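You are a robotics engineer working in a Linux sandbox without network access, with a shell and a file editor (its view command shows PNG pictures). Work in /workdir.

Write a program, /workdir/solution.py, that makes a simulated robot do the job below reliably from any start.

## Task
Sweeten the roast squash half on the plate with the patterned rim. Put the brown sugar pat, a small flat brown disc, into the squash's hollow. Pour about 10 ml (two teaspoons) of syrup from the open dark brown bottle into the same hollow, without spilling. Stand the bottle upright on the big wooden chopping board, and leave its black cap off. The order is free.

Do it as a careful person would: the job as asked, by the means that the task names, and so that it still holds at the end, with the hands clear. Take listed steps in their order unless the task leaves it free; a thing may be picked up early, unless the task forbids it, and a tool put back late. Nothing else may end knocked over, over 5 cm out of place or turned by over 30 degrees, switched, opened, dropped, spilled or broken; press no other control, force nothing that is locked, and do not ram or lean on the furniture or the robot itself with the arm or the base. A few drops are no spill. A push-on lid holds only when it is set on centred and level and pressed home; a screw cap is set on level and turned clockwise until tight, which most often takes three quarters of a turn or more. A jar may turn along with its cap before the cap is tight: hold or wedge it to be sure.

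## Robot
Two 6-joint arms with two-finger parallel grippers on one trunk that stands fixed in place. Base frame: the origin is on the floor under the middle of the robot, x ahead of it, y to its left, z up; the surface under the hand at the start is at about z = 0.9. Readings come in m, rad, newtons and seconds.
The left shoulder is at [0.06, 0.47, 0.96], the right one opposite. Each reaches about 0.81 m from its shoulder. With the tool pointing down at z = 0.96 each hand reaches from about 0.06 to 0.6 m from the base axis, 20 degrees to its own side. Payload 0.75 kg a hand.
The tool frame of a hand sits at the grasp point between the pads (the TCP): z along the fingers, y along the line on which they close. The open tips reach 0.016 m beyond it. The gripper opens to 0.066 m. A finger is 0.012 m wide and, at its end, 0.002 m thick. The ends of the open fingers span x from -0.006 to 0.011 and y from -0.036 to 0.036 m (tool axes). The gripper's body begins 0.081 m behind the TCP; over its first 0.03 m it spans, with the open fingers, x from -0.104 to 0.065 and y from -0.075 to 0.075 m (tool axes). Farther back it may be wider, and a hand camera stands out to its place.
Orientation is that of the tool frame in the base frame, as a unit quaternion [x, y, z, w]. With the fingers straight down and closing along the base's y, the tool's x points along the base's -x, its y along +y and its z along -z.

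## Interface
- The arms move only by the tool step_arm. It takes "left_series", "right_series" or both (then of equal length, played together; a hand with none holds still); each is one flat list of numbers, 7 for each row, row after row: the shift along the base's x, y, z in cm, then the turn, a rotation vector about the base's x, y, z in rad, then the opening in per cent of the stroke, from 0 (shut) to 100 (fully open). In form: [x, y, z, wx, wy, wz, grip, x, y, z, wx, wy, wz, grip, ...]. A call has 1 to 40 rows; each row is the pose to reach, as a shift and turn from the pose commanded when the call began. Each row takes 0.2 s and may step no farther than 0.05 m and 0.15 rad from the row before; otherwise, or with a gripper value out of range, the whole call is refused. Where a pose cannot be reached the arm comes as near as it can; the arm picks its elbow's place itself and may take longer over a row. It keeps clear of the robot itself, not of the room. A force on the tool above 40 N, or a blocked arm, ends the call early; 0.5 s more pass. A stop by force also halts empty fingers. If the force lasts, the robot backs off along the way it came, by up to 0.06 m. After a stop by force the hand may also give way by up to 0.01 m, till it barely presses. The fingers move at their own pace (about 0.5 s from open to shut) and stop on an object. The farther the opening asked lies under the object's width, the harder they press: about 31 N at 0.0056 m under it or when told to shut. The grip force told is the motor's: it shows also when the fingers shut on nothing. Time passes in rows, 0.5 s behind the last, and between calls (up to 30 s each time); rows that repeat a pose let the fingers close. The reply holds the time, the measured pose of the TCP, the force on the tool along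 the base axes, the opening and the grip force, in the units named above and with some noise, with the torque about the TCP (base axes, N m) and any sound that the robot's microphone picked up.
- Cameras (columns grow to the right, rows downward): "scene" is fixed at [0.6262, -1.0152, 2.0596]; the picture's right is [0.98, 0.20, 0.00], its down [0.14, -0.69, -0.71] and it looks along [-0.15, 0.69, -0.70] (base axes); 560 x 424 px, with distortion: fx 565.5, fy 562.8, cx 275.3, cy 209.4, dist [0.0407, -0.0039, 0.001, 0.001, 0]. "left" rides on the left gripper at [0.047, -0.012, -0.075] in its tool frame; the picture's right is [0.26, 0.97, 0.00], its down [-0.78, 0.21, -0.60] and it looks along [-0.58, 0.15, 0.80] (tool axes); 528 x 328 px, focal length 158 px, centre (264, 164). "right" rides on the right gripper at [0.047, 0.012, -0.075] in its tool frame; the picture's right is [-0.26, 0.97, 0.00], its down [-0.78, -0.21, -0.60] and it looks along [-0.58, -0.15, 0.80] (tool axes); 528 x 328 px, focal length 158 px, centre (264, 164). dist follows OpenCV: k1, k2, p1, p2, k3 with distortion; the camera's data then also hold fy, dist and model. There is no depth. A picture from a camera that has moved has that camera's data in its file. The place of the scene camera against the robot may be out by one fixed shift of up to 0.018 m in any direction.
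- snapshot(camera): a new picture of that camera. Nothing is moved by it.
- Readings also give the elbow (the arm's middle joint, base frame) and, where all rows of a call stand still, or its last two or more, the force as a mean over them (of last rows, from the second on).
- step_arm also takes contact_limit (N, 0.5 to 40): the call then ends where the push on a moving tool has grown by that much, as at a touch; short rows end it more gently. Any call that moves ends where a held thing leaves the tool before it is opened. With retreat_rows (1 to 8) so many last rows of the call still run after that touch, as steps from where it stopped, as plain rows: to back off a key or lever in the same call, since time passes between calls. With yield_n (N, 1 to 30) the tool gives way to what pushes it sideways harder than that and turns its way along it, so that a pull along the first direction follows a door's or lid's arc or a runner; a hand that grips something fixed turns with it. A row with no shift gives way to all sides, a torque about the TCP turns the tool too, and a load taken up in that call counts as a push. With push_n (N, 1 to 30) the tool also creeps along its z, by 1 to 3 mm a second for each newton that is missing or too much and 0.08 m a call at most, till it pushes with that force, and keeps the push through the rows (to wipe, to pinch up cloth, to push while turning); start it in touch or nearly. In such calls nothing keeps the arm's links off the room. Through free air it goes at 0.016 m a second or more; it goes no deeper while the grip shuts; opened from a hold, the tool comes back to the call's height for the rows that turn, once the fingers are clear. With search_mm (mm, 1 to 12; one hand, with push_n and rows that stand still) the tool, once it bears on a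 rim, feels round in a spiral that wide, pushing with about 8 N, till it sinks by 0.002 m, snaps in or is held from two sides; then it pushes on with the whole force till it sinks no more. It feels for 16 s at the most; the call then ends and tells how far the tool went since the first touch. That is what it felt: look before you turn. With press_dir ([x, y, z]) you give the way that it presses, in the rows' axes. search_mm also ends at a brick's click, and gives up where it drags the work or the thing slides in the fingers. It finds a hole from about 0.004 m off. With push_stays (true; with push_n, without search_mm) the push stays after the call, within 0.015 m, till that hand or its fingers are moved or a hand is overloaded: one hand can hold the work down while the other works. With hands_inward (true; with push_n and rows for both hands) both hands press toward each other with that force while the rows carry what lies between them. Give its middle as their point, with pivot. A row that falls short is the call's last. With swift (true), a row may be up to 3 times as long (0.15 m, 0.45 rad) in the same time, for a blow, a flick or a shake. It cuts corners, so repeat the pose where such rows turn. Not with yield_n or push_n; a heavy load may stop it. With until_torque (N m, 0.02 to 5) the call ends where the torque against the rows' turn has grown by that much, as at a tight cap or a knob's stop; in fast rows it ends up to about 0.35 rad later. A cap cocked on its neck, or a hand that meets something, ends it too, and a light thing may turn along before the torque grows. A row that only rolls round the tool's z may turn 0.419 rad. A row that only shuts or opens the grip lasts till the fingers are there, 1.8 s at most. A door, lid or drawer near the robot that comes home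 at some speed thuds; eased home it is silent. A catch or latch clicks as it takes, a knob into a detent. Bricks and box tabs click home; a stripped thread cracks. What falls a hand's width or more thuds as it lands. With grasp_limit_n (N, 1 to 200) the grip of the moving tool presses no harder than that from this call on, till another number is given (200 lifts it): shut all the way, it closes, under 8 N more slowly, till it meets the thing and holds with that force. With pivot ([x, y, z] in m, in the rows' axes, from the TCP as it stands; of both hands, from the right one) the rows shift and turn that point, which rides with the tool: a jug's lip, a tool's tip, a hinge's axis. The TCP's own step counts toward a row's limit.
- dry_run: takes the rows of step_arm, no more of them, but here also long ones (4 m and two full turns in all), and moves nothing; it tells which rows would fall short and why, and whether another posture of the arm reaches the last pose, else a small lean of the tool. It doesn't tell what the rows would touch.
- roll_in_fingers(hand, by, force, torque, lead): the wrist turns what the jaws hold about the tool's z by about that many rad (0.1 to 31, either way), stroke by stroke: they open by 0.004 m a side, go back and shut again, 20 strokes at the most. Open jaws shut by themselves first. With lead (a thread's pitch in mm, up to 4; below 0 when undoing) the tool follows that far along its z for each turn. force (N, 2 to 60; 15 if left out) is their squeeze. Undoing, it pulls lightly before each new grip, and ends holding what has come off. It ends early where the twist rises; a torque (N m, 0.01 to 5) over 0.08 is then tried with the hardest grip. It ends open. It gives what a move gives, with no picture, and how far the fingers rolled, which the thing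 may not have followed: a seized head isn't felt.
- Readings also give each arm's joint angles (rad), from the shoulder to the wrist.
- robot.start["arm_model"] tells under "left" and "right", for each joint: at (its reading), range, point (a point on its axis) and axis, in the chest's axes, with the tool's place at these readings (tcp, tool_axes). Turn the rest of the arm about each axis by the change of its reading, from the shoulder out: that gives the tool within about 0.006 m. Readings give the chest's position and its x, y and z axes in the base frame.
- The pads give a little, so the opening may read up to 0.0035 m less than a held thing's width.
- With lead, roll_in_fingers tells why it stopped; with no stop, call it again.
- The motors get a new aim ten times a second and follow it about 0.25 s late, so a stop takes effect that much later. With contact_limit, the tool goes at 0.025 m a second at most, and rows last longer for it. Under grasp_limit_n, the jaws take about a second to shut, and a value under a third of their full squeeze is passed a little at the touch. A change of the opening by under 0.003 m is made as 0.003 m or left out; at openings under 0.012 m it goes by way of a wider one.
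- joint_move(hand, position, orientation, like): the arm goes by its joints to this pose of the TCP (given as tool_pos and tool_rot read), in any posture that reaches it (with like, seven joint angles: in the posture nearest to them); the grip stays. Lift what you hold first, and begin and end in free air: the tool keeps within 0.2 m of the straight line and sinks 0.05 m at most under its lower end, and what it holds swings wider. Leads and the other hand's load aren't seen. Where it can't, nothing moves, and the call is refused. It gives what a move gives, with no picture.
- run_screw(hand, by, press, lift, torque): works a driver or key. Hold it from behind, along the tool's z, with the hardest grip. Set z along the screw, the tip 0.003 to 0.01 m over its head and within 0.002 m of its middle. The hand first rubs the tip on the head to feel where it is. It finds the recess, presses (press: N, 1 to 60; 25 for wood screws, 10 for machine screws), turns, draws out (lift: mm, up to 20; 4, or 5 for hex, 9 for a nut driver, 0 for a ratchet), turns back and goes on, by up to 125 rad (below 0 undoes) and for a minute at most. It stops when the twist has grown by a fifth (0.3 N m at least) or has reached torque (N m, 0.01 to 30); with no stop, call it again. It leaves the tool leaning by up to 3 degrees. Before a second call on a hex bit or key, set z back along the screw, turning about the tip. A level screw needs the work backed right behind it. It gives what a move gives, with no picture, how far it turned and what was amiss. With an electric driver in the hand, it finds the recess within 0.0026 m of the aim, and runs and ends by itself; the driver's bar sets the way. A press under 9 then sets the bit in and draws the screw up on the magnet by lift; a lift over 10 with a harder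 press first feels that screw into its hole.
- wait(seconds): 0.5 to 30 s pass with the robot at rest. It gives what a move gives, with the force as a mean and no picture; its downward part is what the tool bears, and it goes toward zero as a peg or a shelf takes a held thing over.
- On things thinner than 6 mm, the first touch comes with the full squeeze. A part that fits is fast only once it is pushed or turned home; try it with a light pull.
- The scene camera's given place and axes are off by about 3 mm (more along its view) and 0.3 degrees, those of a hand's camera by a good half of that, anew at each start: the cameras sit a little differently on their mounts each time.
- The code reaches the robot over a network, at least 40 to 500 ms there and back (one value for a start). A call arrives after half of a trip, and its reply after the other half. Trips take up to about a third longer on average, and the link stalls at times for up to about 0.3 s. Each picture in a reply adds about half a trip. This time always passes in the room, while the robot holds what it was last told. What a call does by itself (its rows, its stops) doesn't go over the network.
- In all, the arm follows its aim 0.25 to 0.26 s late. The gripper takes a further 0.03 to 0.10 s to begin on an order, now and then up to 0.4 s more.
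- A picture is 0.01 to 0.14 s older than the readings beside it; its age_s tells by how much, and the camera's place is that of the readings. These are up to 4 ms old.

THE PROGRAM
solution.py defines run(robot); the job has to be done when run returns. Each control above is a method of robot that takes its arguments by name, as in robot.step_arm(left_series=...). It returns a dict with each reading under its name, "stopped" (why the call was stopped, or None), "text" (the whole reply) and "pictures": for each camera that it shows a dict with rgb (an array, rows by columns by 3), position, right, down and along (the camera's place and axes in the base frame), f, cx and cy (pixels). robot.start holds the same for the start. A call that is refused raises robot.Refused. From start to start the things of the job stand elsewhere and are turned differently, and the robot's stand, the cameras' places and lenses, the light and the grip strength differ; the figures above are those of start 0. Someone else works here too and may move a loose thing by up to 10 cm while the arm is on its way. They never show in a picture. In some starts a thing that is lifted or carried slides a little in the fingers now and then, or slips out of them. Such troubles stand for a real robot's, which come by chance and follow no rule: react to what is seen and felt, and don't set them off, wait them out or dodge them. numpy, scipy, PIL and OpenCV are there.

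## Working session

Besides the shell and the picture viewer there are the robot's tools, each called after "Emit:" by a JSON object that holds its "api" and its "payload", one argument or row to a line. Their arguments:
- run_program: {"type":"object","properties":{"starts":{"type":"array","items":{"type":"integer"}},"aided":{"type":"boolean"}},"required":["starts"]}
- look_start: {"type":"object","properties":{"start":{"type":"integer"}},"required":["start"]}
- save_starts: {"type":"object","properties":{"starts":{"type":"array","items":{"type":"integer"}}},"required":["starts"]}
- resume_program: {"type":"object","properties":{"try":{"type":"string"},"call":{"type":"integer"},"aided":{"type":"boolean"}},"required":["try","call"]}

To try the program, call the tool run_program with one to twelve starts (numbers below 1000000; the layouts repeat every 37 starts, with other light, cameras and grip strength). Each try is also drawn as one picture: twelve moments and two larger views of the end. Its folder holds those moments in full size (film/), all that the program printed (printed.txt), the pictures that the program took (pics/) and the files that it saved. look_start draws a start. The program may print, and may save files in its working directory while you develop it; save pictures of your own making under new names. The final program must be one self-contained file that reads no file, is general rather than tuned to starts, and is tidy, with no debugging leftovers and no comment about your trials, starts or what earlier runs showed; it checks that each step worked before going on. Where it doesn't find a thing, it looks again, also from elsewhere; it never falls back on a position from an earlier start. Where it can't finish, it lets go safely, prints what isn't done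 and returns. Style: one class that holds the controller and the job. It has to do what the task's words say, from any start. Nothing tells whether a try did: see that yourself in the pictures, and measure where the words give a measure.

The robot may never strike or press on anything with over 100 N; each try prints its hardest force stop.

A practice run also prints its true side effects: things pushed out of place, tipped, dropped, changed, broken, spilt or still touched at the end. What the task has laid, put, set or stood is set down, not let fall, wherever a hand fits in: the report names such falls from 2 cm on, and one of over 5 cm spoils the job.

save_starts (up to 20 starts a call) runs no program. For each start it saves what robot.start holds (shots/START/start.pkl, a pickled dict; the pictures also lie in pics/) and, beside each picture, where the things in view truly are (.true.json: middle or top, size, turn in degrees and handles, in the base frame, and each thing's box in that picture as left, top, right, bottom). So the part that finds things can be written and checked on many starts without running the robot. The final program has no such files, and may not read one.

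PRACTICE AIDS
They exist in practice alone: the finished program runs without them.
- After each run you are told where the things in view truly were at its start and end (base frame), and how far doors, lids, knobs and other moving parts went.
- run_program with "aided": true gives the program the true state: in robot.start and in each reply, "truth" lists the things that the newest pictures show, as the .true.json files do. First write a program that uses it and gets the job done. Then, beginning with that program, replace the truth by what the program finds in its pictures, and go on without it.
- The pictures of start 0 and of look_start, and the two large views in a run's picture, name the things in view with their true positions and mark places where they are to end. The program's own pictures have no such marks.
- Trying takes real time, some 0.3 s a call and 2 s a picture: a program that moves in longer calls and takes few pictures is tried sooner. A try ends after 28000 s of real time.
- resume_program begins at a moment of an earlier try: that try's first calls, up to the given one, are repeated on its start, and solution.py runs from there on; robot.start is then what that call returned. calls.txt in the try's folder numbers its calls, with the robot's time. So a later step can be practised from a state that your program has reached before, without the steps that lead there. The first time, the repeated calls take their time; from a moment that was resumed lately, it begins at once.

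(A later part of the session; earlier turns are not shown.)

```bash
cd /workdir && ls runs | tail -20 && wc -l dev/core.py && sed -n 1,330p dev/core.py
```

```text
029_start12
029_start13
029_start19
029_start3
029_start5
030_start12
030_start19
030_start3
031_start19
032_start19
033_start1
033_start2
033_start4
033_start6
033_start7
033_start8
034_start1
034_start2
034_start4
034_start7
1045 dev/core.py
"""Sweeten a roast squash half: lay the sugar pat in its hollow, pour syrup on it, stand the bottle on the board."""
from contextlib import suppress
from types import SimpleNamespace

import cv2
import numpy as np
from scipy.spatial.transform import Rotation

UP = np.array([0.0, 0.0, 1.0])
DEG = np.pi / 180

# The robot (metres; tool frame where it concerns a hand).
SHOULDER = {"left": np.array([0.06, 0.47, 0.96]), "right": np.array([0.06, -0.47, 0.96])}
LENS_PLACE = {"left": np.array([0.047, -0.0124, -0.0755]), "right": np.array([0.047, 0.0124, -0.0755])}
LENS_AXES = {
    "left": np.array([[0.2555, 0.9668, 0], [-0.7763, 0.205, -0.596], [-0.5762, 0.1525, 0.803]]),
    "right": np.array([[-0.2555, 0.9668, 0], [-0.7763, -0.205, -0.596], [-0.5762, -0.1525, 0.803]]),
}
WRIST_REACH, HAND_LENGTH = 0.585, 0.2
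PARK = {"left": np.array([0.35, 0.47, 1.2, 43 * DEG, 0, 0]), "right": np.array([0.3, -0.4, 1.13, 65 * DEG, 170 * DEG, 0])}
LOOKOUTS = ((0.32, 15 * DEG), (0.32, 50 * DEG), (0.44, 30 * DEG), (0.44, 60 * DEG))  # reach, bearing toward the middle
STROKE = 0.066
TIP = np.array([0.004, 0.0, 0.016])
PAD = np.array([0.004, 0.0, 0.012])  # where the fingers meet a flat thing
# Finger shapes as (x, distance outward from the pad, z): two convex pieces, and the edges that the camera sees.
FINGER_PIECES = (
    np.array([[0, 0, 16.5], [9, 0, 16.5], [9, 2, 16.5], [0, 2, 16.5], [-14, 0, -55], [18, 0, -60],
              [14, 26, -30], [-8, 26, -30]]) / 1000,
    np.array([[14, 24, -28], [-12, 24, -28], [15, 38, -32], [-14, 40, -32], [17, 43, -60], [-20, 45, -55],
              [-20, 0, -55], [18, 0, -70], [-30, 45, -80], [-30, 0, -80]]) / 1000,
)
FINGER_EDGES = np.array([[[8.4, 4.1, 13.7], [12.7, 12.5, -6.8]], [[6.8, 0, 15.7], [2.2, 0, 15.7]],
                         [[-2.0, 0, 12.2], [-15.9, 3.8, -26.4]]]) / 1000

# The things (metres; heights from what each stands on).
COUNTER = 0.9
PLATE_BAND = ((0.1146, 0.0177), (0.1498, 0.026))  # radius and height of the pattern's inner and outer border
PLATE_PROFILE = np.array([[80, 7], [115, 18], [150, 26], [153, 26], [156, 0]]) / 1000  # radius, height
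BOTTLE_PROFILE = np.array([[0, 27.8], [88, 27.8], [100, 26.2], [110, 23.3], [120, 18.6], [130, 13.4],
                           [135, 12.5], [150, 12.5]]) / 1000  # height, radius
BOTTLE_HEIGHT, NECK = BOTTLE_PROFILE[-1]
BOTTLE_RADIUS = BOTTLE_PROFILE[0, 1]
LABEL = (0.027, 0.085)
GRASP_HEIGHT = 0.05
PAT_RADIUS, PAT_HEIGHT = 0.0098, 0.009
HOLLOW_FLOOR = 0.019
GLAZE_RADIUS, GLAZE_LEVEL = 0.0225, 0.024  # the glossy film that the hollow holds from roasting
HOLLOW_FLARE = 0.85  # growth of the hollow's radius with height
BOARD_TOP = 0.038
CARRY_HEIGHT = COUNTER + BOARD_TOP + 0.052  # of the bottle's foot
POUR_HEIGHT = 0.122  # of the hand over the hollow's floor; the gripper's rail then clears the squash
POUR_PITCH, POUR_SIDE = 4 * DEG, 15 * DEG
DOSE, LEAST_DOSE = 10.0, 8.5  # ml
MAP_STEP = 0.004


class Unfinished(Exception):
    """A step of the job could not be done."""


class SquashJob:
    def __init__(self, robot):
        self.robot = robot
        self.state = robot.start
        self.grip = {hand: 100.0 for hand in SHOULDER}
        self.command = {hand: self.pose(hand) for hand in SHOULDER}
        self.lens_shift = {hand: np.zeros(3) for hand in SHOULDER}
        self.lean = {hand: np.zeros(3) for hand in SHOULDER}  # true minus read turn, about the arm's own axes
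        self.plate = self.hollow = None
        self.survey = None  # the left camera's view of the board
        self.held = None  # the bottle's foot and axis in the left tool frame
        self.origin = {}  # where each hand took what it holds
        self.dose = 0.0  # ml poured so far

    # ------------------------------------------------------------------ geometry

    @staticmethod
    def unit(v):
        return v / np.maximum(np.linalg.norm(v, axis=-1, keepdims=True), 1e-12)

    @staticmethod
    def turn(vector):
        return Rotation.from_rotvec(vector).as_matrix()

    @classmethod
    def outward(cls, hand, point):
        """The level direction from the hand's shoulder to the point."""
        return cls.unit((point[:3] - SHOULDER[hand]) * [1, 1, 0])

    @classmethod
    def bearing(cls, hand, point):
        """The arm's own axes at this point: outward, to the left and up."""
        out = cls.outward(hand, point)
        return np.column_stack([out, np.cross(UP, out), UP])

    @staticmethod
    def posed(point, pitch=0.0, roll=0.0, side=0.0):
        """A hand's pose, or a change of it: the fingers pitch down, and turn aside out of the arm's upright plane."""
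        return np.r_[point, pitch, roll, side]

    @classmethod
    def axes(cls, hand, pose):
        return cls.bearing(hand, pose) @ Rotation.from_euler("YXZ", [np.pi / 2 + pose[3], -pose[5], pose[4]]).as_matrix()

    def true_axes(self, hand, pose):
        return self.turn(self.bearing(hand, pose) @ self.lean[hand]) @ self.axes(hand, pose)

    @classmethod
    def steepest(cls, hand, point, limit):
        """The steepest pitch up to the limit at which the hand reaches the point with some bend left in the elbow."""
        for pitch in np.arange(limit, 0, -DEG):
            wrist = point - HAND_LENGTH * (cls.outward(hand, point) * np.cos(pitch) - UP * np.sin(pitch))
            if np.linalg.norm(wrist - SHOULDER[hand]) < WRIST_REACH:
                break
        return pitch

    # ------------------------------------------------------------------ motion

    def pose(self, hand):
        """The pose that the motors read."""
        place = np.array(self.state[hand + "_tool_pos"])
        axes = Rotation.from_quat(self.state[hand + "_tool_rot"]).as_matrix()
        pitch, side, roll = Rotation.from_matrix(self.bearing(hand, place).T @ axes).as_euler("YXZ")
        return self.posed(place, (pitch + np.pi / 2) % (2 * np.pi) - np.pi, roll, -side)

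    def miss(self, hand, goal):
        """What the command must gain to bring the read pose to the goal.

        The turn aside is only commanded: a nearly straight wrist would whirl to correct it."""
        return np.r_[(goal - self.pose(hand))[:5], goal[5] - self.command[hand][5]]

    def swing(self, hand, pose):
        """Go through free air by the joints; this also makes the commanded pose exactly known."""
        quaternion = Rotation.from_matrix(self.axes(hand, pose)).as_quat()
        self.state = self.robot.joint_move(hand=hand, position=pose[:3].tolist(), orientation=quaternion.tolist())
        self.command[hand] = self.pose(hand) if self.state["stopped"] else np.array(pose)

    def play(self, hand, poses, **options):
        """Command these poses, one a row. Returns why the arm stopped, or None."""
        for first in range(0, len(poses), 40):
            start = self.command[hand]
            back = self.axes(hand, start).T
            rows = []
            for pose in poses[first:first + 40]:
                turn = Rotation.from_matrix(self.axes(hand, pose) @ back).as_rotvec()
                rows += np.r_[(pose[:3] - start[:3]) * 100, turn, self.grip[hand]].tolist()
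            self.state = self.robot.step_arm(**{hand + "_series": rows}, **options)
            self.command[hand] = np.array(pose)
            if self.state["stopped"]:
                self.command[hand] = self.pose(hand)
                return self.state["stopped"]
        return None

    def path(self, hand, start, goal, speed, spin=0.5):
        """Rows from start to goal that ease in and out; speed in m/s, spin in rad/s."""
        step = goal - start
        swept = np.linalg.norm(self.outward(hand, goal) - self.outward(hand, start)) * 1.3
        seconds = max(np.linalg.norm(step[:3]) / speed, (np.linalg.norm(step[3:5]) + abs(step[5]) + swept) / spin)
        count = int(seconds * 1.3 / 0.2) + 1
        share = np.arange(1, count + 1) / count
        return list(start + np.outer(share - 0.3 * np.sin(2 * np.pi * share) / (2 * np.pi), step))

    def move(self, hand, goal, speed=0.15, spin=0.5, within=0.004, tries=4):
        """Bring the read pose to the goal; the soft joints' error is taken out in a few more calls."""
        start = self.command[hand]
        stopped = self.play(hand, self.path(hand, start, start + self.miss(hand, goal), speed, spin))
        for _ in range(tries):
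            miss = self.miss(hand, goal)
            if stopped or np.linalg.norm(miss * [1, 1, 1, 0.1, 0.1, 0]) < within:
                break
            stopped = self.nudge(hand, np.clip(0.8 * miss, -0.02, 0.02))
        if stopped:
            raise Unfinished(stopped)

    def nudge(self, hand, step, rows=1, **options):
        """Change the commanded pose by this step, evenly over some rows. Returns why the arm stopped, or None."""
        return self.play(hand, [self.command[hand] + step * (row + 1) / rows for row in range(rows)], **options)

    def shift(self, hand, back, up, speed=0.06):
        """Move the hand toward its shoulder and upward."""
        pose = np.r_[self.pose(hand)[:5], self.command[hand][5]]
        self.move(hand, pose + self.posed(up * UP - back * self.outward(hand, pose)), speed, within=0.01, tries=3)

    def touch_down(self, hand, goal, slack):
        """Lower the hand till it, or its load, bears on something within slack of the goal's height; then ease off.

        Friction holds the joints at times and feels like a touch, so only a lasting halt counts."""
        height, idle = self.pose(hand)[2], 0
        while height > goal[2] - slack and idle < 3 * slack + 0.004:
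            near = height < goal[2] + slack
            if near and idle > 0.006 + slack / 4:
                self.nudge(hand, self.posed(0.7 * idle * UP))
                return True
            step = (0 if near else 0.5) * self.miss(hand, goal)
            step[2] = -(0.002 + slack / 8) * (1 if near else 2)
            self.nudge(hand, step, 2)
            idle -= step[2]
            if self.pose(hand)[2] < height - slack / 8:
                height, idle = self.pose(hand)[2], 0
            self.note("down", self.pose(hand) - goal, idle, self.state[hand + "_force"])
        return False

    def set_grip(self, hand, width, **options):
        self.grip[hand] = float(np.clip(100 * width / STROKE, 0, 100))
        self.play(hand, [self.command[hand]] * 3, **options)
        return self.state[hand + "_gripper_width"]

    # ------------------------------------------------------------------ cameras

    def view(self, name, picture):
        """A picture with its camera's pose; for a hand also the tool's pose and where the fingers hide the room."""
        u, _, v = np.linalg.svd(np.array([picture["right"], picture["down"], picture["along"]]))
        view = SimpleNamespace(
            name=name, rgb=np.asarray(picture["rgb"], np.float32), eye=np.array(picture["position"], float), axes=u @ v,
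            focal=np.array([picture["f"], picture.get("fy", picture["f"])]), dist=picture.get("dist"),
            centre=np.array([picture["cx"], picture["cy"]]) - 0.5, clear=np.ones(picture["rgb"].shape[:2], np.uint8))
        if name == "scene":
            return view
        view.tool = view.axes.T @ LENS_AXES[name]
        view.tcp = view.eye - view.tool @ LENS_PLACE[name]
        view.eye += view.tool @ self.lens_shift[name]
        for side in (-1, 1):
            for piece in FINGER_PIECES:
                points = (piece + [0, self.state[name + "_gripper_width"] / 2, 0]) * [1, side, 1]
                self.hide(view, view.tcp + points @ view.tool.T, 5)
        view.lean = np.zeros(3)
        self.tip_view(view)
        return view

    def look(self, name):
        return self.view(name, self.robot.snapshot(camera=name)["pictures"][name])

    def tip_view(self, view):
        """Turn a hand's view about its TCP to the lean now known for that hand."""
        turn = self.turn(self.bearing(view.name, view.tcp) @ (self.lean[view.name] - view.lean))
        view.lean = self.lean[view.name]
        view.eye = view.tcp + turn @ (view.eye - view.tcp)
        view.axes = view.axes @ turn.T
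        view.tool = turn @ view.tool

    def hide(self, view, points, margin):
        """Leave the outline of these points, and some pixels round it, out of all searches."""
        hull = cv2.convexHull(np.clip(self.project(view, points), -5000, 5000).astype(np.int32))
        cv2.fillPoly(view.clear, [hull], 0)
        cv2.polylines(view.clear, [hull], True, 0, 2 * margin + 1)

    @staticmethod
    def project(view, points):
        local = (points - view.eye) @ view.axes.T
        flat = local[..., :2] / np.maximum(local[..., 2:], 1e-3)
        if view.dist is not None:
            k1, k2, p1, p2, k3 = view.dist
            x, y = flat[..., 0], flat[..., 1]
            r = np.minimum(x * x + y * y, 2)
            gain = 1 + r * (k1 + r * (k2 + r * k3))
            flat = np.stack([x * gain + 2 * p1 * x * y + p2 * (r + 2 * x * x),
                             y * gain + p1 * (r + 2 * y * y) + 2 * p2 * x * y], -1)
        return flat * view.focal + view.centre

    @staticmethod
    def sample(image, pixels, smooth=True):
        """Image values at an array of pixels (rows by columns by 2); zero outside."""
        pixels = np.clip(pixels, -10, 2000).astype(np.float32)
        mode = cv2.INTER_LINEAR if smooth else cv2.INTER_NEAREST
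        return np.concatenate([cv2.remap(image, pixels[i:i + 30000], None, mode) for i in range(0, len(pixels), 30000)])

    @staticmethod
    def blur(image, sigma):
        return cv2.GaussianBlur(image, (0, 0), sigma)

    @staticmethod
    def grid(centre, spans, step):
        ticks = [np.arange(-round(span / step), round(span / step) + 1) * step for span in spans]
        return centre + np.stack(np.meshgrid(*ticks), -1).reshape(-1, 3)

    def overhead(self, view, centre, span, step):
        """A level square as the view shows it: its points, their colours, and whether each is in sight."""
        points = self.grid(centre, (span, span, 0), step)
        points = points.reshape(2 * round(span / step) + 1, -1, 3)
        pixels = self.project(view, points)
        return points, self.sample(view.rgb, pixels), self.sample(view.clear, pixels, False) > 0

    @staticmethod
    def ground(tones):
        """The usual tone of the paler of these points."""
        return np.median(tones[tones[:, 1] >= np.percentile(tones[:, 1], 55)], 0)

    # ------------------------------------------------------------------ fitting outlines to pictures
    # An outline is a set of points on a thing's edges, each with the normal of the plane through the eye and the
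    # edge. The normal points to the brighter side.

    def edge_pixels(self, view, outline):
        points, normals = outline
        return self.project(view, points), self.unit(normals @ view.axes[:2].T)

    def contrast(self, view, shade, outline, gap):
        """For each of many outlines: how much brighter the picture is on the side that should be, point by point."""
        pixels, across = self.edge_pixels(view, outline)
        sides = [pixels + gap * across, pixels - gap * across]
        bright, dark = (self.sample(shade, side) for side in sides)
        seen = self.sample(view.clear, sides[0], False) & self.sample(view.clear, sides[1], False)
        return (bright - dark) / (bright + dark + 20) * seen, seen

    def nearest_edges(self, view, shade, outline, reach):
        """Where each point's edge really lies, within reach pixels; and whether there is one."""
        pixels, across = self.edge_pixels(view, outline)
        steps = np.arange(-reach - 1.5, reach + 1.6, 0.5)
        lines = pixels[:, None] + steps[:, None] * across[:, None]
        values = self.sample(self.blur(shade, 0.5 + reach / 10), lines)
        rise, steps = values[:, 4:] - values[:, :-4], steps[2:-2]
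        best = np.argmax((rise * np.exp(-0.3 * (steps / reach) ** 2))[:, 1:-1], 1) + 1
        a, b, c = (rise[np.arange(len(best)), best + k] for k in (-1, 0, 1))
        offset = steps[best] + 0.5 * np.clip(0.5 * (a - c) / np.minimum(a - 2 * b + c, -1e-6), -1, 1)
        seen = self.sample(view.clear, lines, False).all(1)
        return pixels + offset[:, None] * across, across, seen, seen & (b > 10)

    def align(self, view, shade, model, spread, reaches):
        """Find the numbers, near zero by the given spread, for which model(numbers) lies on the picture's edges.

        Returns them with the share of the visible points that have an edge, and the number of such points."""
        spread = np.array(spread)
        numbers = np.zeros(len(spread))
        for reach in reaches:
            targets, across, seen, found = self.nearest_edges(view, shade, model(numbers), reach)

            def misses(trial):
                return ((self.project(view, model(trial)[0]) - targets) * across).sum(1)

            for _ in range(4):
                miss = misses(numbers)
```

```bash
cd /workdir && sed -n 330,700p dev/core.py
```

```text
                miss = misses(numbers)
                slopes = np.column_stack([(misses(numbers + 0.01 * step) - miss) / 0.01 for step in np.diag(spread)])
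                weighted = slopes.T * found / (1 + (3 * miss / reach) ** 2) / reach
                numbers = numbers - spread * np.linalg.solve(weighted @ slopes + np.eye(len(spread)),
                                                             weighted @ miss + numbers / spread)
        slack = np.maximum(0.0009 * view.focal[0] / np.linalg.norm(model(numbers)[0] - view.eye, axis=1), 1)
        hits = np.sum(found & (np.abs(misses(numbers)) < slack))
        return numbers, hits / max(seen.sum(), 1), hits

    def fit_round(self, view, shade, outline_of, foot, axis, shift, tilt, reaches):
        """Fit a round thing's place and axis, trusting the guess by shift (m) and tilt (rad)."""
        first = self.unit(np.cross(axis, view.axes[0] + 0.3 * view.axes[2]))
        sideways = np.array([first, np.cross(axis, first)])

        def placed(numbers):
            return foot + numbers[:3], self.unit(axis + numbers[3:] @ sideways)

        numbers, share, hits = self.align(view, shade, lambda n: outline_of(view.eye, *placed(n)),
                                          np.r_[np.ones(3) * shift, tilt, tilt], reaches)
        foot, axis = placed(numbers)
        return SimpleNamespace(foot=foot, axis=axis, share=share, hits=hits)

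    def circle_outline(self, eye, centre, axis, radius, count, sign):
        """A circle that is brighter outside (sign 1) or inside (sign -1)."""
        first = self.unit(np.cross(axis, [1.0, 0, 0]))
        angles = np.arange(count)[:, None] * 2 * np.pi / count
        radial = np.cos(angles) * first + np.sin(angles) * np.cross(axis, first)
        points = centre[..., None, :] + radius * radial
        return points, sign * np.cross(points - eye, np.cross(axis, radial))

    def plate_outline(self, eye, foot, axis, count=120):
        rings = [self.circle_outline(eye, foot + height * axis, axis, radius, count, sign)
                 for (radius, height), sign in zip(PLATE_BAND, (-1, 1))]
        return tuple(np.concatenate(part, -2) for part in zip(*rings))

    def bottle_outline(self, eye, foot, axis, count=16):
        """The label's lower and upper border, the mouth's rim, and both flanks of the dark glass."""
        arc = np.linspace(-0.85, 0.85, count)
        flank = np.r_[np.linspace(0.007, 0.023, count // 3), np.linspace(0.09, 0.146, count)]
        heights = np.r_[np.repeat(LABEL, count), np.full(count // 2, BOTTLE_HEIGHT), flank, flank]
        round_by = np.r_[arc, arc, arc[::2], np.ones(len(flank)), -np.ones(len(flank))]
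        ring = np.r_[np.ones(count), -np.ones(count), np.ones(count // 2), np.zeros(2 * len(flank))]
        radii = np.interp(heights, *BOTTLE_PROFILE.T)
        slopes = (np.interp(heights + 0.002, *BOTTLE_PROFILE.T) - np.interp(heights - 0.002, *BOTTLE_PROFILE.T)) / 0.004
        to_eye = eye - foot
        above = (to_eye @ axis)[..., None]
        distance = np.linalg.norm(to_eye - above * axis, axis=-1, keepdims=True) + 1e-6
        front = ((to_eye - above * axis) / distance)[..., None, :]
        angles = round_by * np.arccos(np.clip((radii + slopes * (above - heights)) / distance, -1, 1))
        angles = angles + np.pi * ((heights == BOTTLE_HEIGHT) & (above > BOTTLE_HEIGHT))
        radial = np.cos(angles)[..., None] * front + np.sin(angles)[..., None] * np.cross(axis, front)
        points = foot[..., None, :] + heights[:, None] * axis + radii[:, None] * radial
        planes = np.cross(points - eye, np.cross(axis, radial))
        planes *= (np.sign(planes @ axis) * ring)[..., None]
        return points, np.where(ring[:, None] == 0, radial - slopes[:, None] * axis, planes)

    # ------------------------------------------------------------------ finding things

    def calibrate_lens(self, view):
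        """Measure how a hand's camera sits on its mount, from the edges of the open fingers."""
        points, normals = [], []
        for side in (-1, 1):
            for (start, end), count in zip((FINGER_EDGES + [0, STROKE / 2, 0]) * [1, side, 1], (12, 6, 12)):
                normal = np.cross(start - LENS_PLACE[view.name], end - start)
                normal *= np.sign(normal @ (start - [0.003, side * (STROKE / 2 + 0.004), 0]))
                points += list(np.linspace(start, end, count))
                normals += [normal] * count
        points, normals = np.array(points), np.array(normals) @ view.tool.T
        whole = SimpleNamespace(**{**vars(view), "clear": np.ones_like(view.clear)})
        shift, share, _ = self.align(whole, view.rgb.max(2), lambda n: (view.tcp + (points - n) @ view.tool.T, normals),
                                     [0.002] * 3, (8, 5, 3, 2))
        if share > 0.6:
            self.lens_shift[view.name] = self.lens_shift[view.name] + shift
        return share > 0.6

    def level_view(self, view, found):
        """A thing known to stand upright tells how the hand truly leans: correct the view and the thing's place."""
        error = np.cross(found.axis, UP)
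        self.lean[view.name] = view.lean + error @ self.bearing(view.name, view.tcp)
        self.tip_view(view)
        found.foot = view.tcp + self.turn(error) @ (found.foot - view.tcp)
        found.axis = UP

    def find_plate(self, view, near, span, least=70):
        """The middle of the plate's foot, or None; at least so many points of its pattern's borders must be seen."""
        shade = view.rgb.min(2)
        scale = view.focal[0] / np.linalg.norm(near - view.eye)
        feet = self.grid(near, (span, span, 0), 0.008)
        score, _ = self.contrast(view, self.blur(shade, 0.004 * scale), self.plate_outline(view.eye, feet, UP, 72),
                                 0.009 * scale)
        foot = feet[np.argmax(np.minimum(score, 0.25).sum(1))]
        if view.name == "scene":
            found = self.fit_round(view, shade, self.plate_outline, foot, UP, 0.012, 0.005, (5, 3, 2, 2))
        else:
            found = self.fit_round(view, shade, self.plate_outline, foot, UP, 0.015, 0.01 + least / 1200, (14, 10, 7, 4, 3, 2))
        self.note("plate", view.name, found.foot, found.share, found.hits)
        if found.share < 0.6 or found.hits < least:
            return None
        if view.name != "scene":
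            self.level_view(view, found)
        return found.foot

    def find_pat(self, view, near, span):
        """The middle of the pat's underside, or None: a brown spot of its size, alone on a pale ground."""
        points, rgb, seen = self.overhead(view, near + PAT_HEIGHT / 2 * UP, span + 0.03, 0.001)
        if seen.sum() < 500:
            return None
        tone = np.log(self.blur(rgb, 1) + 8)
        relative = tone - self.ground(tone[seen])
        brown = seen & (relative[..., 1] < -0.35) & (relative @ [3, -2, -1] > 0.45)
        count, labels, stats, middles = cv2.connectedComponentsWithStats(
            cv2.morphologyEx(brown.astype(np.uint8), cv2.MORPH_OPEN, np.ones((5, 5))))
        best, least = None, 1.1
        for label in range(1, count):
            column, row = np.round(middles[label]).astype(int)
            if not 80 < stats[label, cv2.CC_STAT_AREA] < 900 or min(row, column, len(seen) - 1 - max(row, column)) < 26:
                continue
            window = np.s_[row - 26:row + 27, column - 26:column + 27]
            distance = np.linalg.norm(points[window] - points[row, column], axis=-1)
            ring = seen[window] & (distance > 0.018) & (distance < 0.026)
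            if ring.sum() < 300 or not seen[window][distance < 0.008].all():
                continue
            local = tone[window] - self.ground(tone[window][ring])
            red, green, blue = local[distance < 0.005].mean(0)
            spot = points[window][(labels[window] == label) & (local[..., 1] < 0.42 * green)]
            if len(spot) < 80:
                continue
            width, length = 4 * np.sqrt(np.linalg.eigvalsh(np.cov(spot[:, :2].T)))
            pale, clutter = (local[ring][:, 1] > -0.35).mean(), brown[window][ring].mean()
            misfit = np.linalg.norm([(width - 0.017) / 0.007, (length - 0.02) / 0.012, (green + 1) / 0.6, clutter / 0.15,
                                     (red - green - 0.26) / 0.16, (green - blue - 0.2) / 0.18, (1 - pale) / 0.8])
            self.note("spot", points[row, column], width, length, green, red - green, green - blue, pale, clutter, misfit)
            if misfit < least:
                best, least = spot.mean(0) - PAT_HEIGHT / 2 * UP, misfit
        return best

    def find_held_pat(self, view):
        """Where the pat's middle is in the right tool frame, as seen against a pale ground."""
        def edge(numbers):
            middle = view.tcp + view.tool @ (PAD + [numbers[0], 0, 0])
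            return self.circle_outline(view.eye, middle, UP, PAT_RADIUS + numbers[1], 48, 1)

        (along, size), share, hits = self.align(view, view.rgb[..., 2], edge, [0.004, 0.001], (10, 6, 4, 2))
        self.note("heldpat", along, size, share, hits)
        return PAD + [along * (share > 0.5), 0, 0]

    def flesh_shade(self, view):
        """How yellow the picture is: the squash's flesh is bright in this, glaze and syrup are dark."""
        return 3 * np.maximum(view.rgb[..., 1] - view.rgb[..., 2], 0)

    def find_hollow(self, view, near, span):
        """The middle of the hollow's floor, or None: a dark disc with yellow flesh round it."""
        shade, rise = self.flesh_shade(view), (GLAZE_LEVEL - HOLLOW_FLOOR) * UP
        scale = view.focal[0] / np.linalg.norm(near - view.eye)
        places = self.grid(near + rise, (span, span, 0), 0.004)
        score, seen = self.contrast(view, self.blur(shade, 0.002 * scale),
                                    self.circle_outline(view.eye, places, UP, 1.15 * GLAZE_RADIUS, 24, 1), 0.006 * scale)
        place = places[np.argmax(np.minimum(score, 0.3).sum(1) / np.maximum(seen.sum(1), 14))]
        numbers, share, hits = self.align(
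            view, shade, lambda n: self.circle_outline(view.eye, place + [n[0], n[1], 0], UP, 1.05 * GLAZE_RADIUS + n[2], 48, 1),
            [0.005, 0.005, 0.002], np.maximum(np.array([0.006, 0.004, 0.003]) * scale, 2))
        place = place + [*numbers[:2], 0]
        pixels = self.project(view, self.circle_outline(view.eye, place + 0.01 * UP, UP, 0.031, 48, 1)[0])[None]
        red, green, blue = self.sample(view.rgb, pixels)[self.sample(view.clear, pixels, False) > 0].T
        yellow = np.sum((blue < 0.5 * red) & (green - blue > 0.12 * red))
        self.note("hollow", place, share, hits, numbers[2], yellow, len(red))
        return place - rise if share > 0.45 and hits > 14 and yellow > 0.7 * len(red) else None

    def locate_hollow(self, view):
        """Bring the places of the plate and the hollow up to date from a view of the right hand."""
        plate = self.find_plate(view, self.plate, 0.12)
        if plate is not None:
            self.hollow, self.plate = self.hollow + plate - self.plate, plate
        hollow = self.find_hollow(view, self.hollow, 0.02)
        if hollow is None:
            hollow = self.find_hollow(view, np.r_[self.plate[:2], self.hollow[2]], 0.07)
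        if hollow is not None:
            self.hollow = hollow
        return hollow is not None

    def pool_volume(self, view):
        """The millilitres of syrup in the hollow, from how wide the pool has spread up the flaring wall."""
        def edge(numbers):
            surface = self.hollow + numbers + (GLAZE_LEVEL - HOLLOW_FLOOR + 0.002) * UP
            return self.circle_outline(view.eye, surface, UP, radius(numbers), 96, 1)

        def radius(numbers):
            return GLAZE_RADIUS + HOLLOW_FLARE * (numbers[2] + 0.002)

        found, share, _ = self.align(view, self.flesh_shade(view), edge, [0.001, 0.001, 0.004], (8, 5, 3, 2, 2))
        if share < 0.3:
            raise Unfinished("the pool of syrup was lost from sight")
        return 1e6 * np.pi * (radius(found) ** 3 - GLAZE_RADIUS ** 3) / (3 * HOLLOW_FLARE)

    @staticmethod
    def bottle_shade(view, distance):
        """The picture's green, with the label's print and stripes wiped out."""
        size = 2 * int(0.0025 * view.focal[0] / distance) + 1
        return cv2.morphologyEx(view.rgb[..., 1], cv2.MORPH_CLOSE, cv2.getStructuringElement(cv2.MORPH_ELLIPSE, (size, size)))

    def bottle_score(self, view, shade, feet, axis, gap):
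        """How well the picture shows a bottle at each of these places: label borders and flanks must all be there."""
        score, _ = self.contrast(view, self.blur(shade, gap / 2), self.bottle_outline(view.eye, feet, axis, 8), gap)
        score = np.minimum(score, 0.4)
        parts = [score[:, :8], score[:, 8:16], score[:, 20:30], score[:, 30:]]
        means = np.array([part.mean(1) for part in parts])
        return means.mean(0) + means[:2].min(0)

    def find_bottle(self, view, near, span):
        """The middle of the standing bottle's foot, or None."""
        feet = self.grid(near, (span, span, 0), 0.005)
        scale = view.focal[0] / np.linalg.norm(near + 0.06 * UP - view.eye)
        score = self.bottle_score(view, view.rgb[..., 1], feet, UP, 0.007 * scale)
        fixed = view.name == "scene"
        fits = []
        for _ in range(5):
            peak = feet[np.argmax(score)]
            score[np.linalg.norm(feet - peak, axis=1) < 0.025] = -np.inf
            scale = view.focal[0] / np.linalg.norm(peak + 0.06 * UP - view.eye)
            close = self.grid(peak, (0.018, 0.018, 0 if fixed else 0.012), 0.003)
            shade = self.bottle_shade(view, view.focal[0] / scale)
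            peak = close[np.argmax(self.bottle_score(view, shade, close, UP, 0.004 * scale))]
            reaches = np.maximum(np.array([0.004, 0.003, 0.002, 0.001]) * scale, 2)
            fits.append(self.fit_round(view, shade, self.bottle_outline, peak, UP,
                                       (0.008, 0.008, 0.0005 if fixed else 0.008), 0.005 if fixed else 0.05, reaches))
            if fits[-1].hits > 55 and fits[-1].share > 0.7:
                break
        found = max(fits, key=lambda fit: fit.hits)
        if found.share < 0.55 or found.hits < 38:
            return None
        if not fixed:
            self.level_view(view, found)
        return found.foot

    def find_held_bottle(self, view):
        """Measure how the bottle sits in the left hand; it may have slid or swivelled between the pads."""
        shade = self.bottle_shade(view, 0.06)
        guesses = []
        for angle in np.arange(-20, 61, 4) * DEG:
            axis, aside = view.tool @ [-np.cos(angle), 0, -np.sin(angle)], view.tool @ [-np.sin(angle), 0, np.cos(angle)]
            feet = np.array([view.tcp - height * axis + depth * aside for height in np.arange(0.02, 0.11, 0.002)
                             for depth in np.arange(-0.016, 0.013, 0.002)])
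            score = self.bottle_score(view, shade, feet, axis, 5)
            guesses.append((score.max(), feet[np.argmax(score)], axis))
        guesses.sort(key=lambda guess: -guess[0])
        guesses.insert(0, (0, view.tcp + view.tool @ self.held.foot, view.tool @ self.held.axis))
        found = max((self.fit_round(view, shade, self.bottle_outline, foot, axis, 0.003, 0.05, (8, 6, 4, 3, 2))
                     for _, foot, axis in guesses[:5]), key=lambda fit: fit.hits)
        self.note("held", found.share, found.hits, view.tool.T @ (found.foot - view.tcp), view.tool.T @ found.axis)
        if found.share < 0.4 or found.hits < 25:
            return False
        self.held = SimpleNamespace(foot=view.tool.T @ (found.foot - view.tcp), axis=view.tool.T @ found.axis)
        return True

    def map_board(self, view):
        """A level map at the board's height: its points, and their distances from all but bare wood and from tall things."""
        points, rgb, seen = self.overhead(view, SHOULDER["left"] * [1, 1, 0] + [0.6, 0, COUNTER + BOARD_TOP], 0.48, MAP_STEP)
        tone = np.log(self.blur(view.rgb, 0.7) + 8) - self.ground(np.log(rgb[seen] + 8))
        red, green, blue = np.moveaxis(tone, -1, 0)
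        wood = (view.clear > 0) & (red - green > 0.16) & (red - green < 0.8) & (green - blue > 0.08) & (green > -1.5)
        on_map = self.sample(wood * -green, self.project(view, points), False)
        if np.count_nonzero(on_map) > 1000:
            wood &= -green < np.median(on_map[on_map != 0]) + 0.4
        layers = [cv2.medianBlur(self.sample(wood.astype(np.uint8), self.project(view, points + height * UP), False), 3)
                  for height in np.arange(0, 0.11, 0.02)]
        bare = MAP_STEP * cv2.distanceTransform(np.pad(layers[0], 1), cv2.DIST_L2, 5)[1:-1, 1:-1]
        top = np.zeros_like(layers[0])
        if bare.max() > 0.03:
            cv2.fillPoly(top, [cv2.convexHull(cv2.findNonZero((bare > 0.025).astype(np.uint8)))], 1)
        hidden = cv2.morphologyEx(1 - np.max(layers, 0), cv2.MORPH_OPEN, np.ones((3, 3)))
        tall = hidden & cv2.dilate(top, np.ones((9, 9))) & seen
        return SimpleNamespace(points=points, bare=bare, open=MAP_STEP * cv2.distanceTransform(1 - tall, cv2.DIST_L2, 5))

    def board_spot(self, board, bare):
        """The best place for the bottle, or None: on bare wood, in reach, with room for the hand behind it."""
        points = board.points
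        reach = np.linalg.norm((points - SHOULDER["left"])[..., :2], axis=-1)
        out = (points - SHOULDER["left"])[..., :2] / reach[..., None]
        cells = (points - points[0, 0])[..., :2] / MAP_STEP
        room = np.min([self.sample(board.open, cells - back * out / MAP_STEP) for back in np.arange(0, 0.25, 0.03)], 0)
        fit = (bare > 0.04) & (room > 0.1) & (reach < 0.73)
        score = np.minimum(np.minimum(bare, room - 0.07), 0.11) - np.interp(reach, (0.4, 0.6, 0.65, 0.73), (0.007, 0, 0.002, 0.06))
        best = np.unravel_index(np.argmax(score + fit), score.shape)
        self.note("boardspot", points[best], bare[best], room[best], reach[best])
        return points[best] if fit[best] else None

    def seek(self, hand, name, find):
        """Look for a thing with the scene camera, then with the hand's camera from one place after another."""
        side = np.sign(SHOULDER[hand][1])
        near = np.array([0.42, 0.15 * side, COUNTER])
        place = find(self.look("scene"), near, 0.35)
        for reach, bearing in LOOKOUTS:
            if place is not None:
                break
            point = SHOULDER[hand] + [reach * np.cos(bearing), -side * reach * np.sin(bearing), 0.22]
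            self.move(hand, self.posed(point, 60 * DEG, PARK[hand][4]), tries=0)
            place = find(self.look(hand), near, 0.35)
        if place is None:
            raise Unfinished(f"the {name} was not found")
        return place

    def find_squash(self):
        """Find the plate and the hollow on it, unless their places are known."""
        if self.plate is None:
            self.plate = self.seek("right", "plate", self.find_plate)
            self.hollow = self.plate + HOLLOW_FLOOR * UP
            self.move("right", self.watch_pose(0.15, 0.25), tries=0)
            self.locate_hollow(self.look("right"))

    def watch_hollow(self):
        """Put the right hand's camera close over the hollow, a little to the side, and return what it sees."""
        self.find_squash()
        for _ in range(4):
            goal = self.watch_pose(0.105, 0.15)
            if np.linalg.norm((goal - self.pose("right"))[:3]) > 0.012:
                self.move("right", goal, 0.1, tries=1)
            view, before = self.look("right"), self.hollow
            if self.locate_hollow(view) and np.linalg.norm(self.hollow - before) < 0.012:
                return view
        self.plate = None
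        raise Unfinished("the squash's hollow was not found")

    def watch_pose(self, back, height):
        """The right hand's pose that has its camera this far behind and above the hollow."""
        pose = self.posed(self.hollow - back * self.outward("right", self.hollow) + height * UP, 35 * DEG, PARK["right"][4])
        pose[:3] -= self.axes("right", pose) @ LENS_PLACE["right"]
        return pose

    # ------------------------------------------------------------------ the sugar pat

    def holds(self, hand):
        low, high = (0.04, 0.06) if hand == "left" else (0.006, 0.025)
        return self.grip[hand] == 0 and low < self.state[hand + "_gripper_width"] < high

    def tip_pose(self, point, tip=TIP, pitch=76 * DEG):
        """The right hand's pose, from above and with level fingertips, that puts its tip (tool frame) at the point."""
        pose = self.posed(point, self.steepest("right", point + 0.02 * UP, pitch), PARK["right"][4])
        for _ in range(3):
            pose[5] += self.true_axes("right", pose)[2, 1]
        pose[:3] -= self.true_axes("right", pose) @ tip
        return pose

    def take_pat(self, pat):
        """Come down on the pat step by step, looking anew before each, and pinch it lightly.

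        Where the squash overhangs it, the hand comes at a slant."""
        distances = (0.1, 0.05, 0.02)
        stage = 0
        for _ in range(12):
            overhung = np.linalg.norm((pat - self.hollow)[:2]) < 0.085
            pitch = (56 if overhung else 76) * DEG
            self.move("right", self.tip_pose(pat, TIP + distances[stage] * UP, pitch), within=0.002 if stage == 2 else 0.008)
            seen = self.find_pat(self.look("right"), pat, 0.13)
            if seen is not None:
                seen[2] = COUNTER + np.interp(np.linalg.norm((seen - self.plate)[:2]), *PLATE_PROFILE.T)
            elif overhung and stage:
                seen = pat
            else:
                raise Unfinished("the sugar pat was lost from sight")
            moved, pat = np.linalg.norm(seen - pat), seen
            self.note("pat", stage, pat, moved)
            stage = 0 if moved > 0.03 else stage + (moved < 0.005 or stage < 2)
            if stage == len(distances):
                break
            self.grip["right"] = 100 * (0.042 if stage == 2 else STROKE) / STROKE
        else:
            raise Unfinished("the hand did not come to rest over the sugar pat")
        goal = self.tip_pose(pat + (0.006 if overhung else 0.003) * self.outward("right", pat), TIP, pitch)
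        self.move("right", goal + self.posed(0.014 * UP), 0.03, tries=0)
        if not self.touch_down("right", goal, 0.008):
            raise Unfinished("the fingertips did not get down beside the sugar pat")
```

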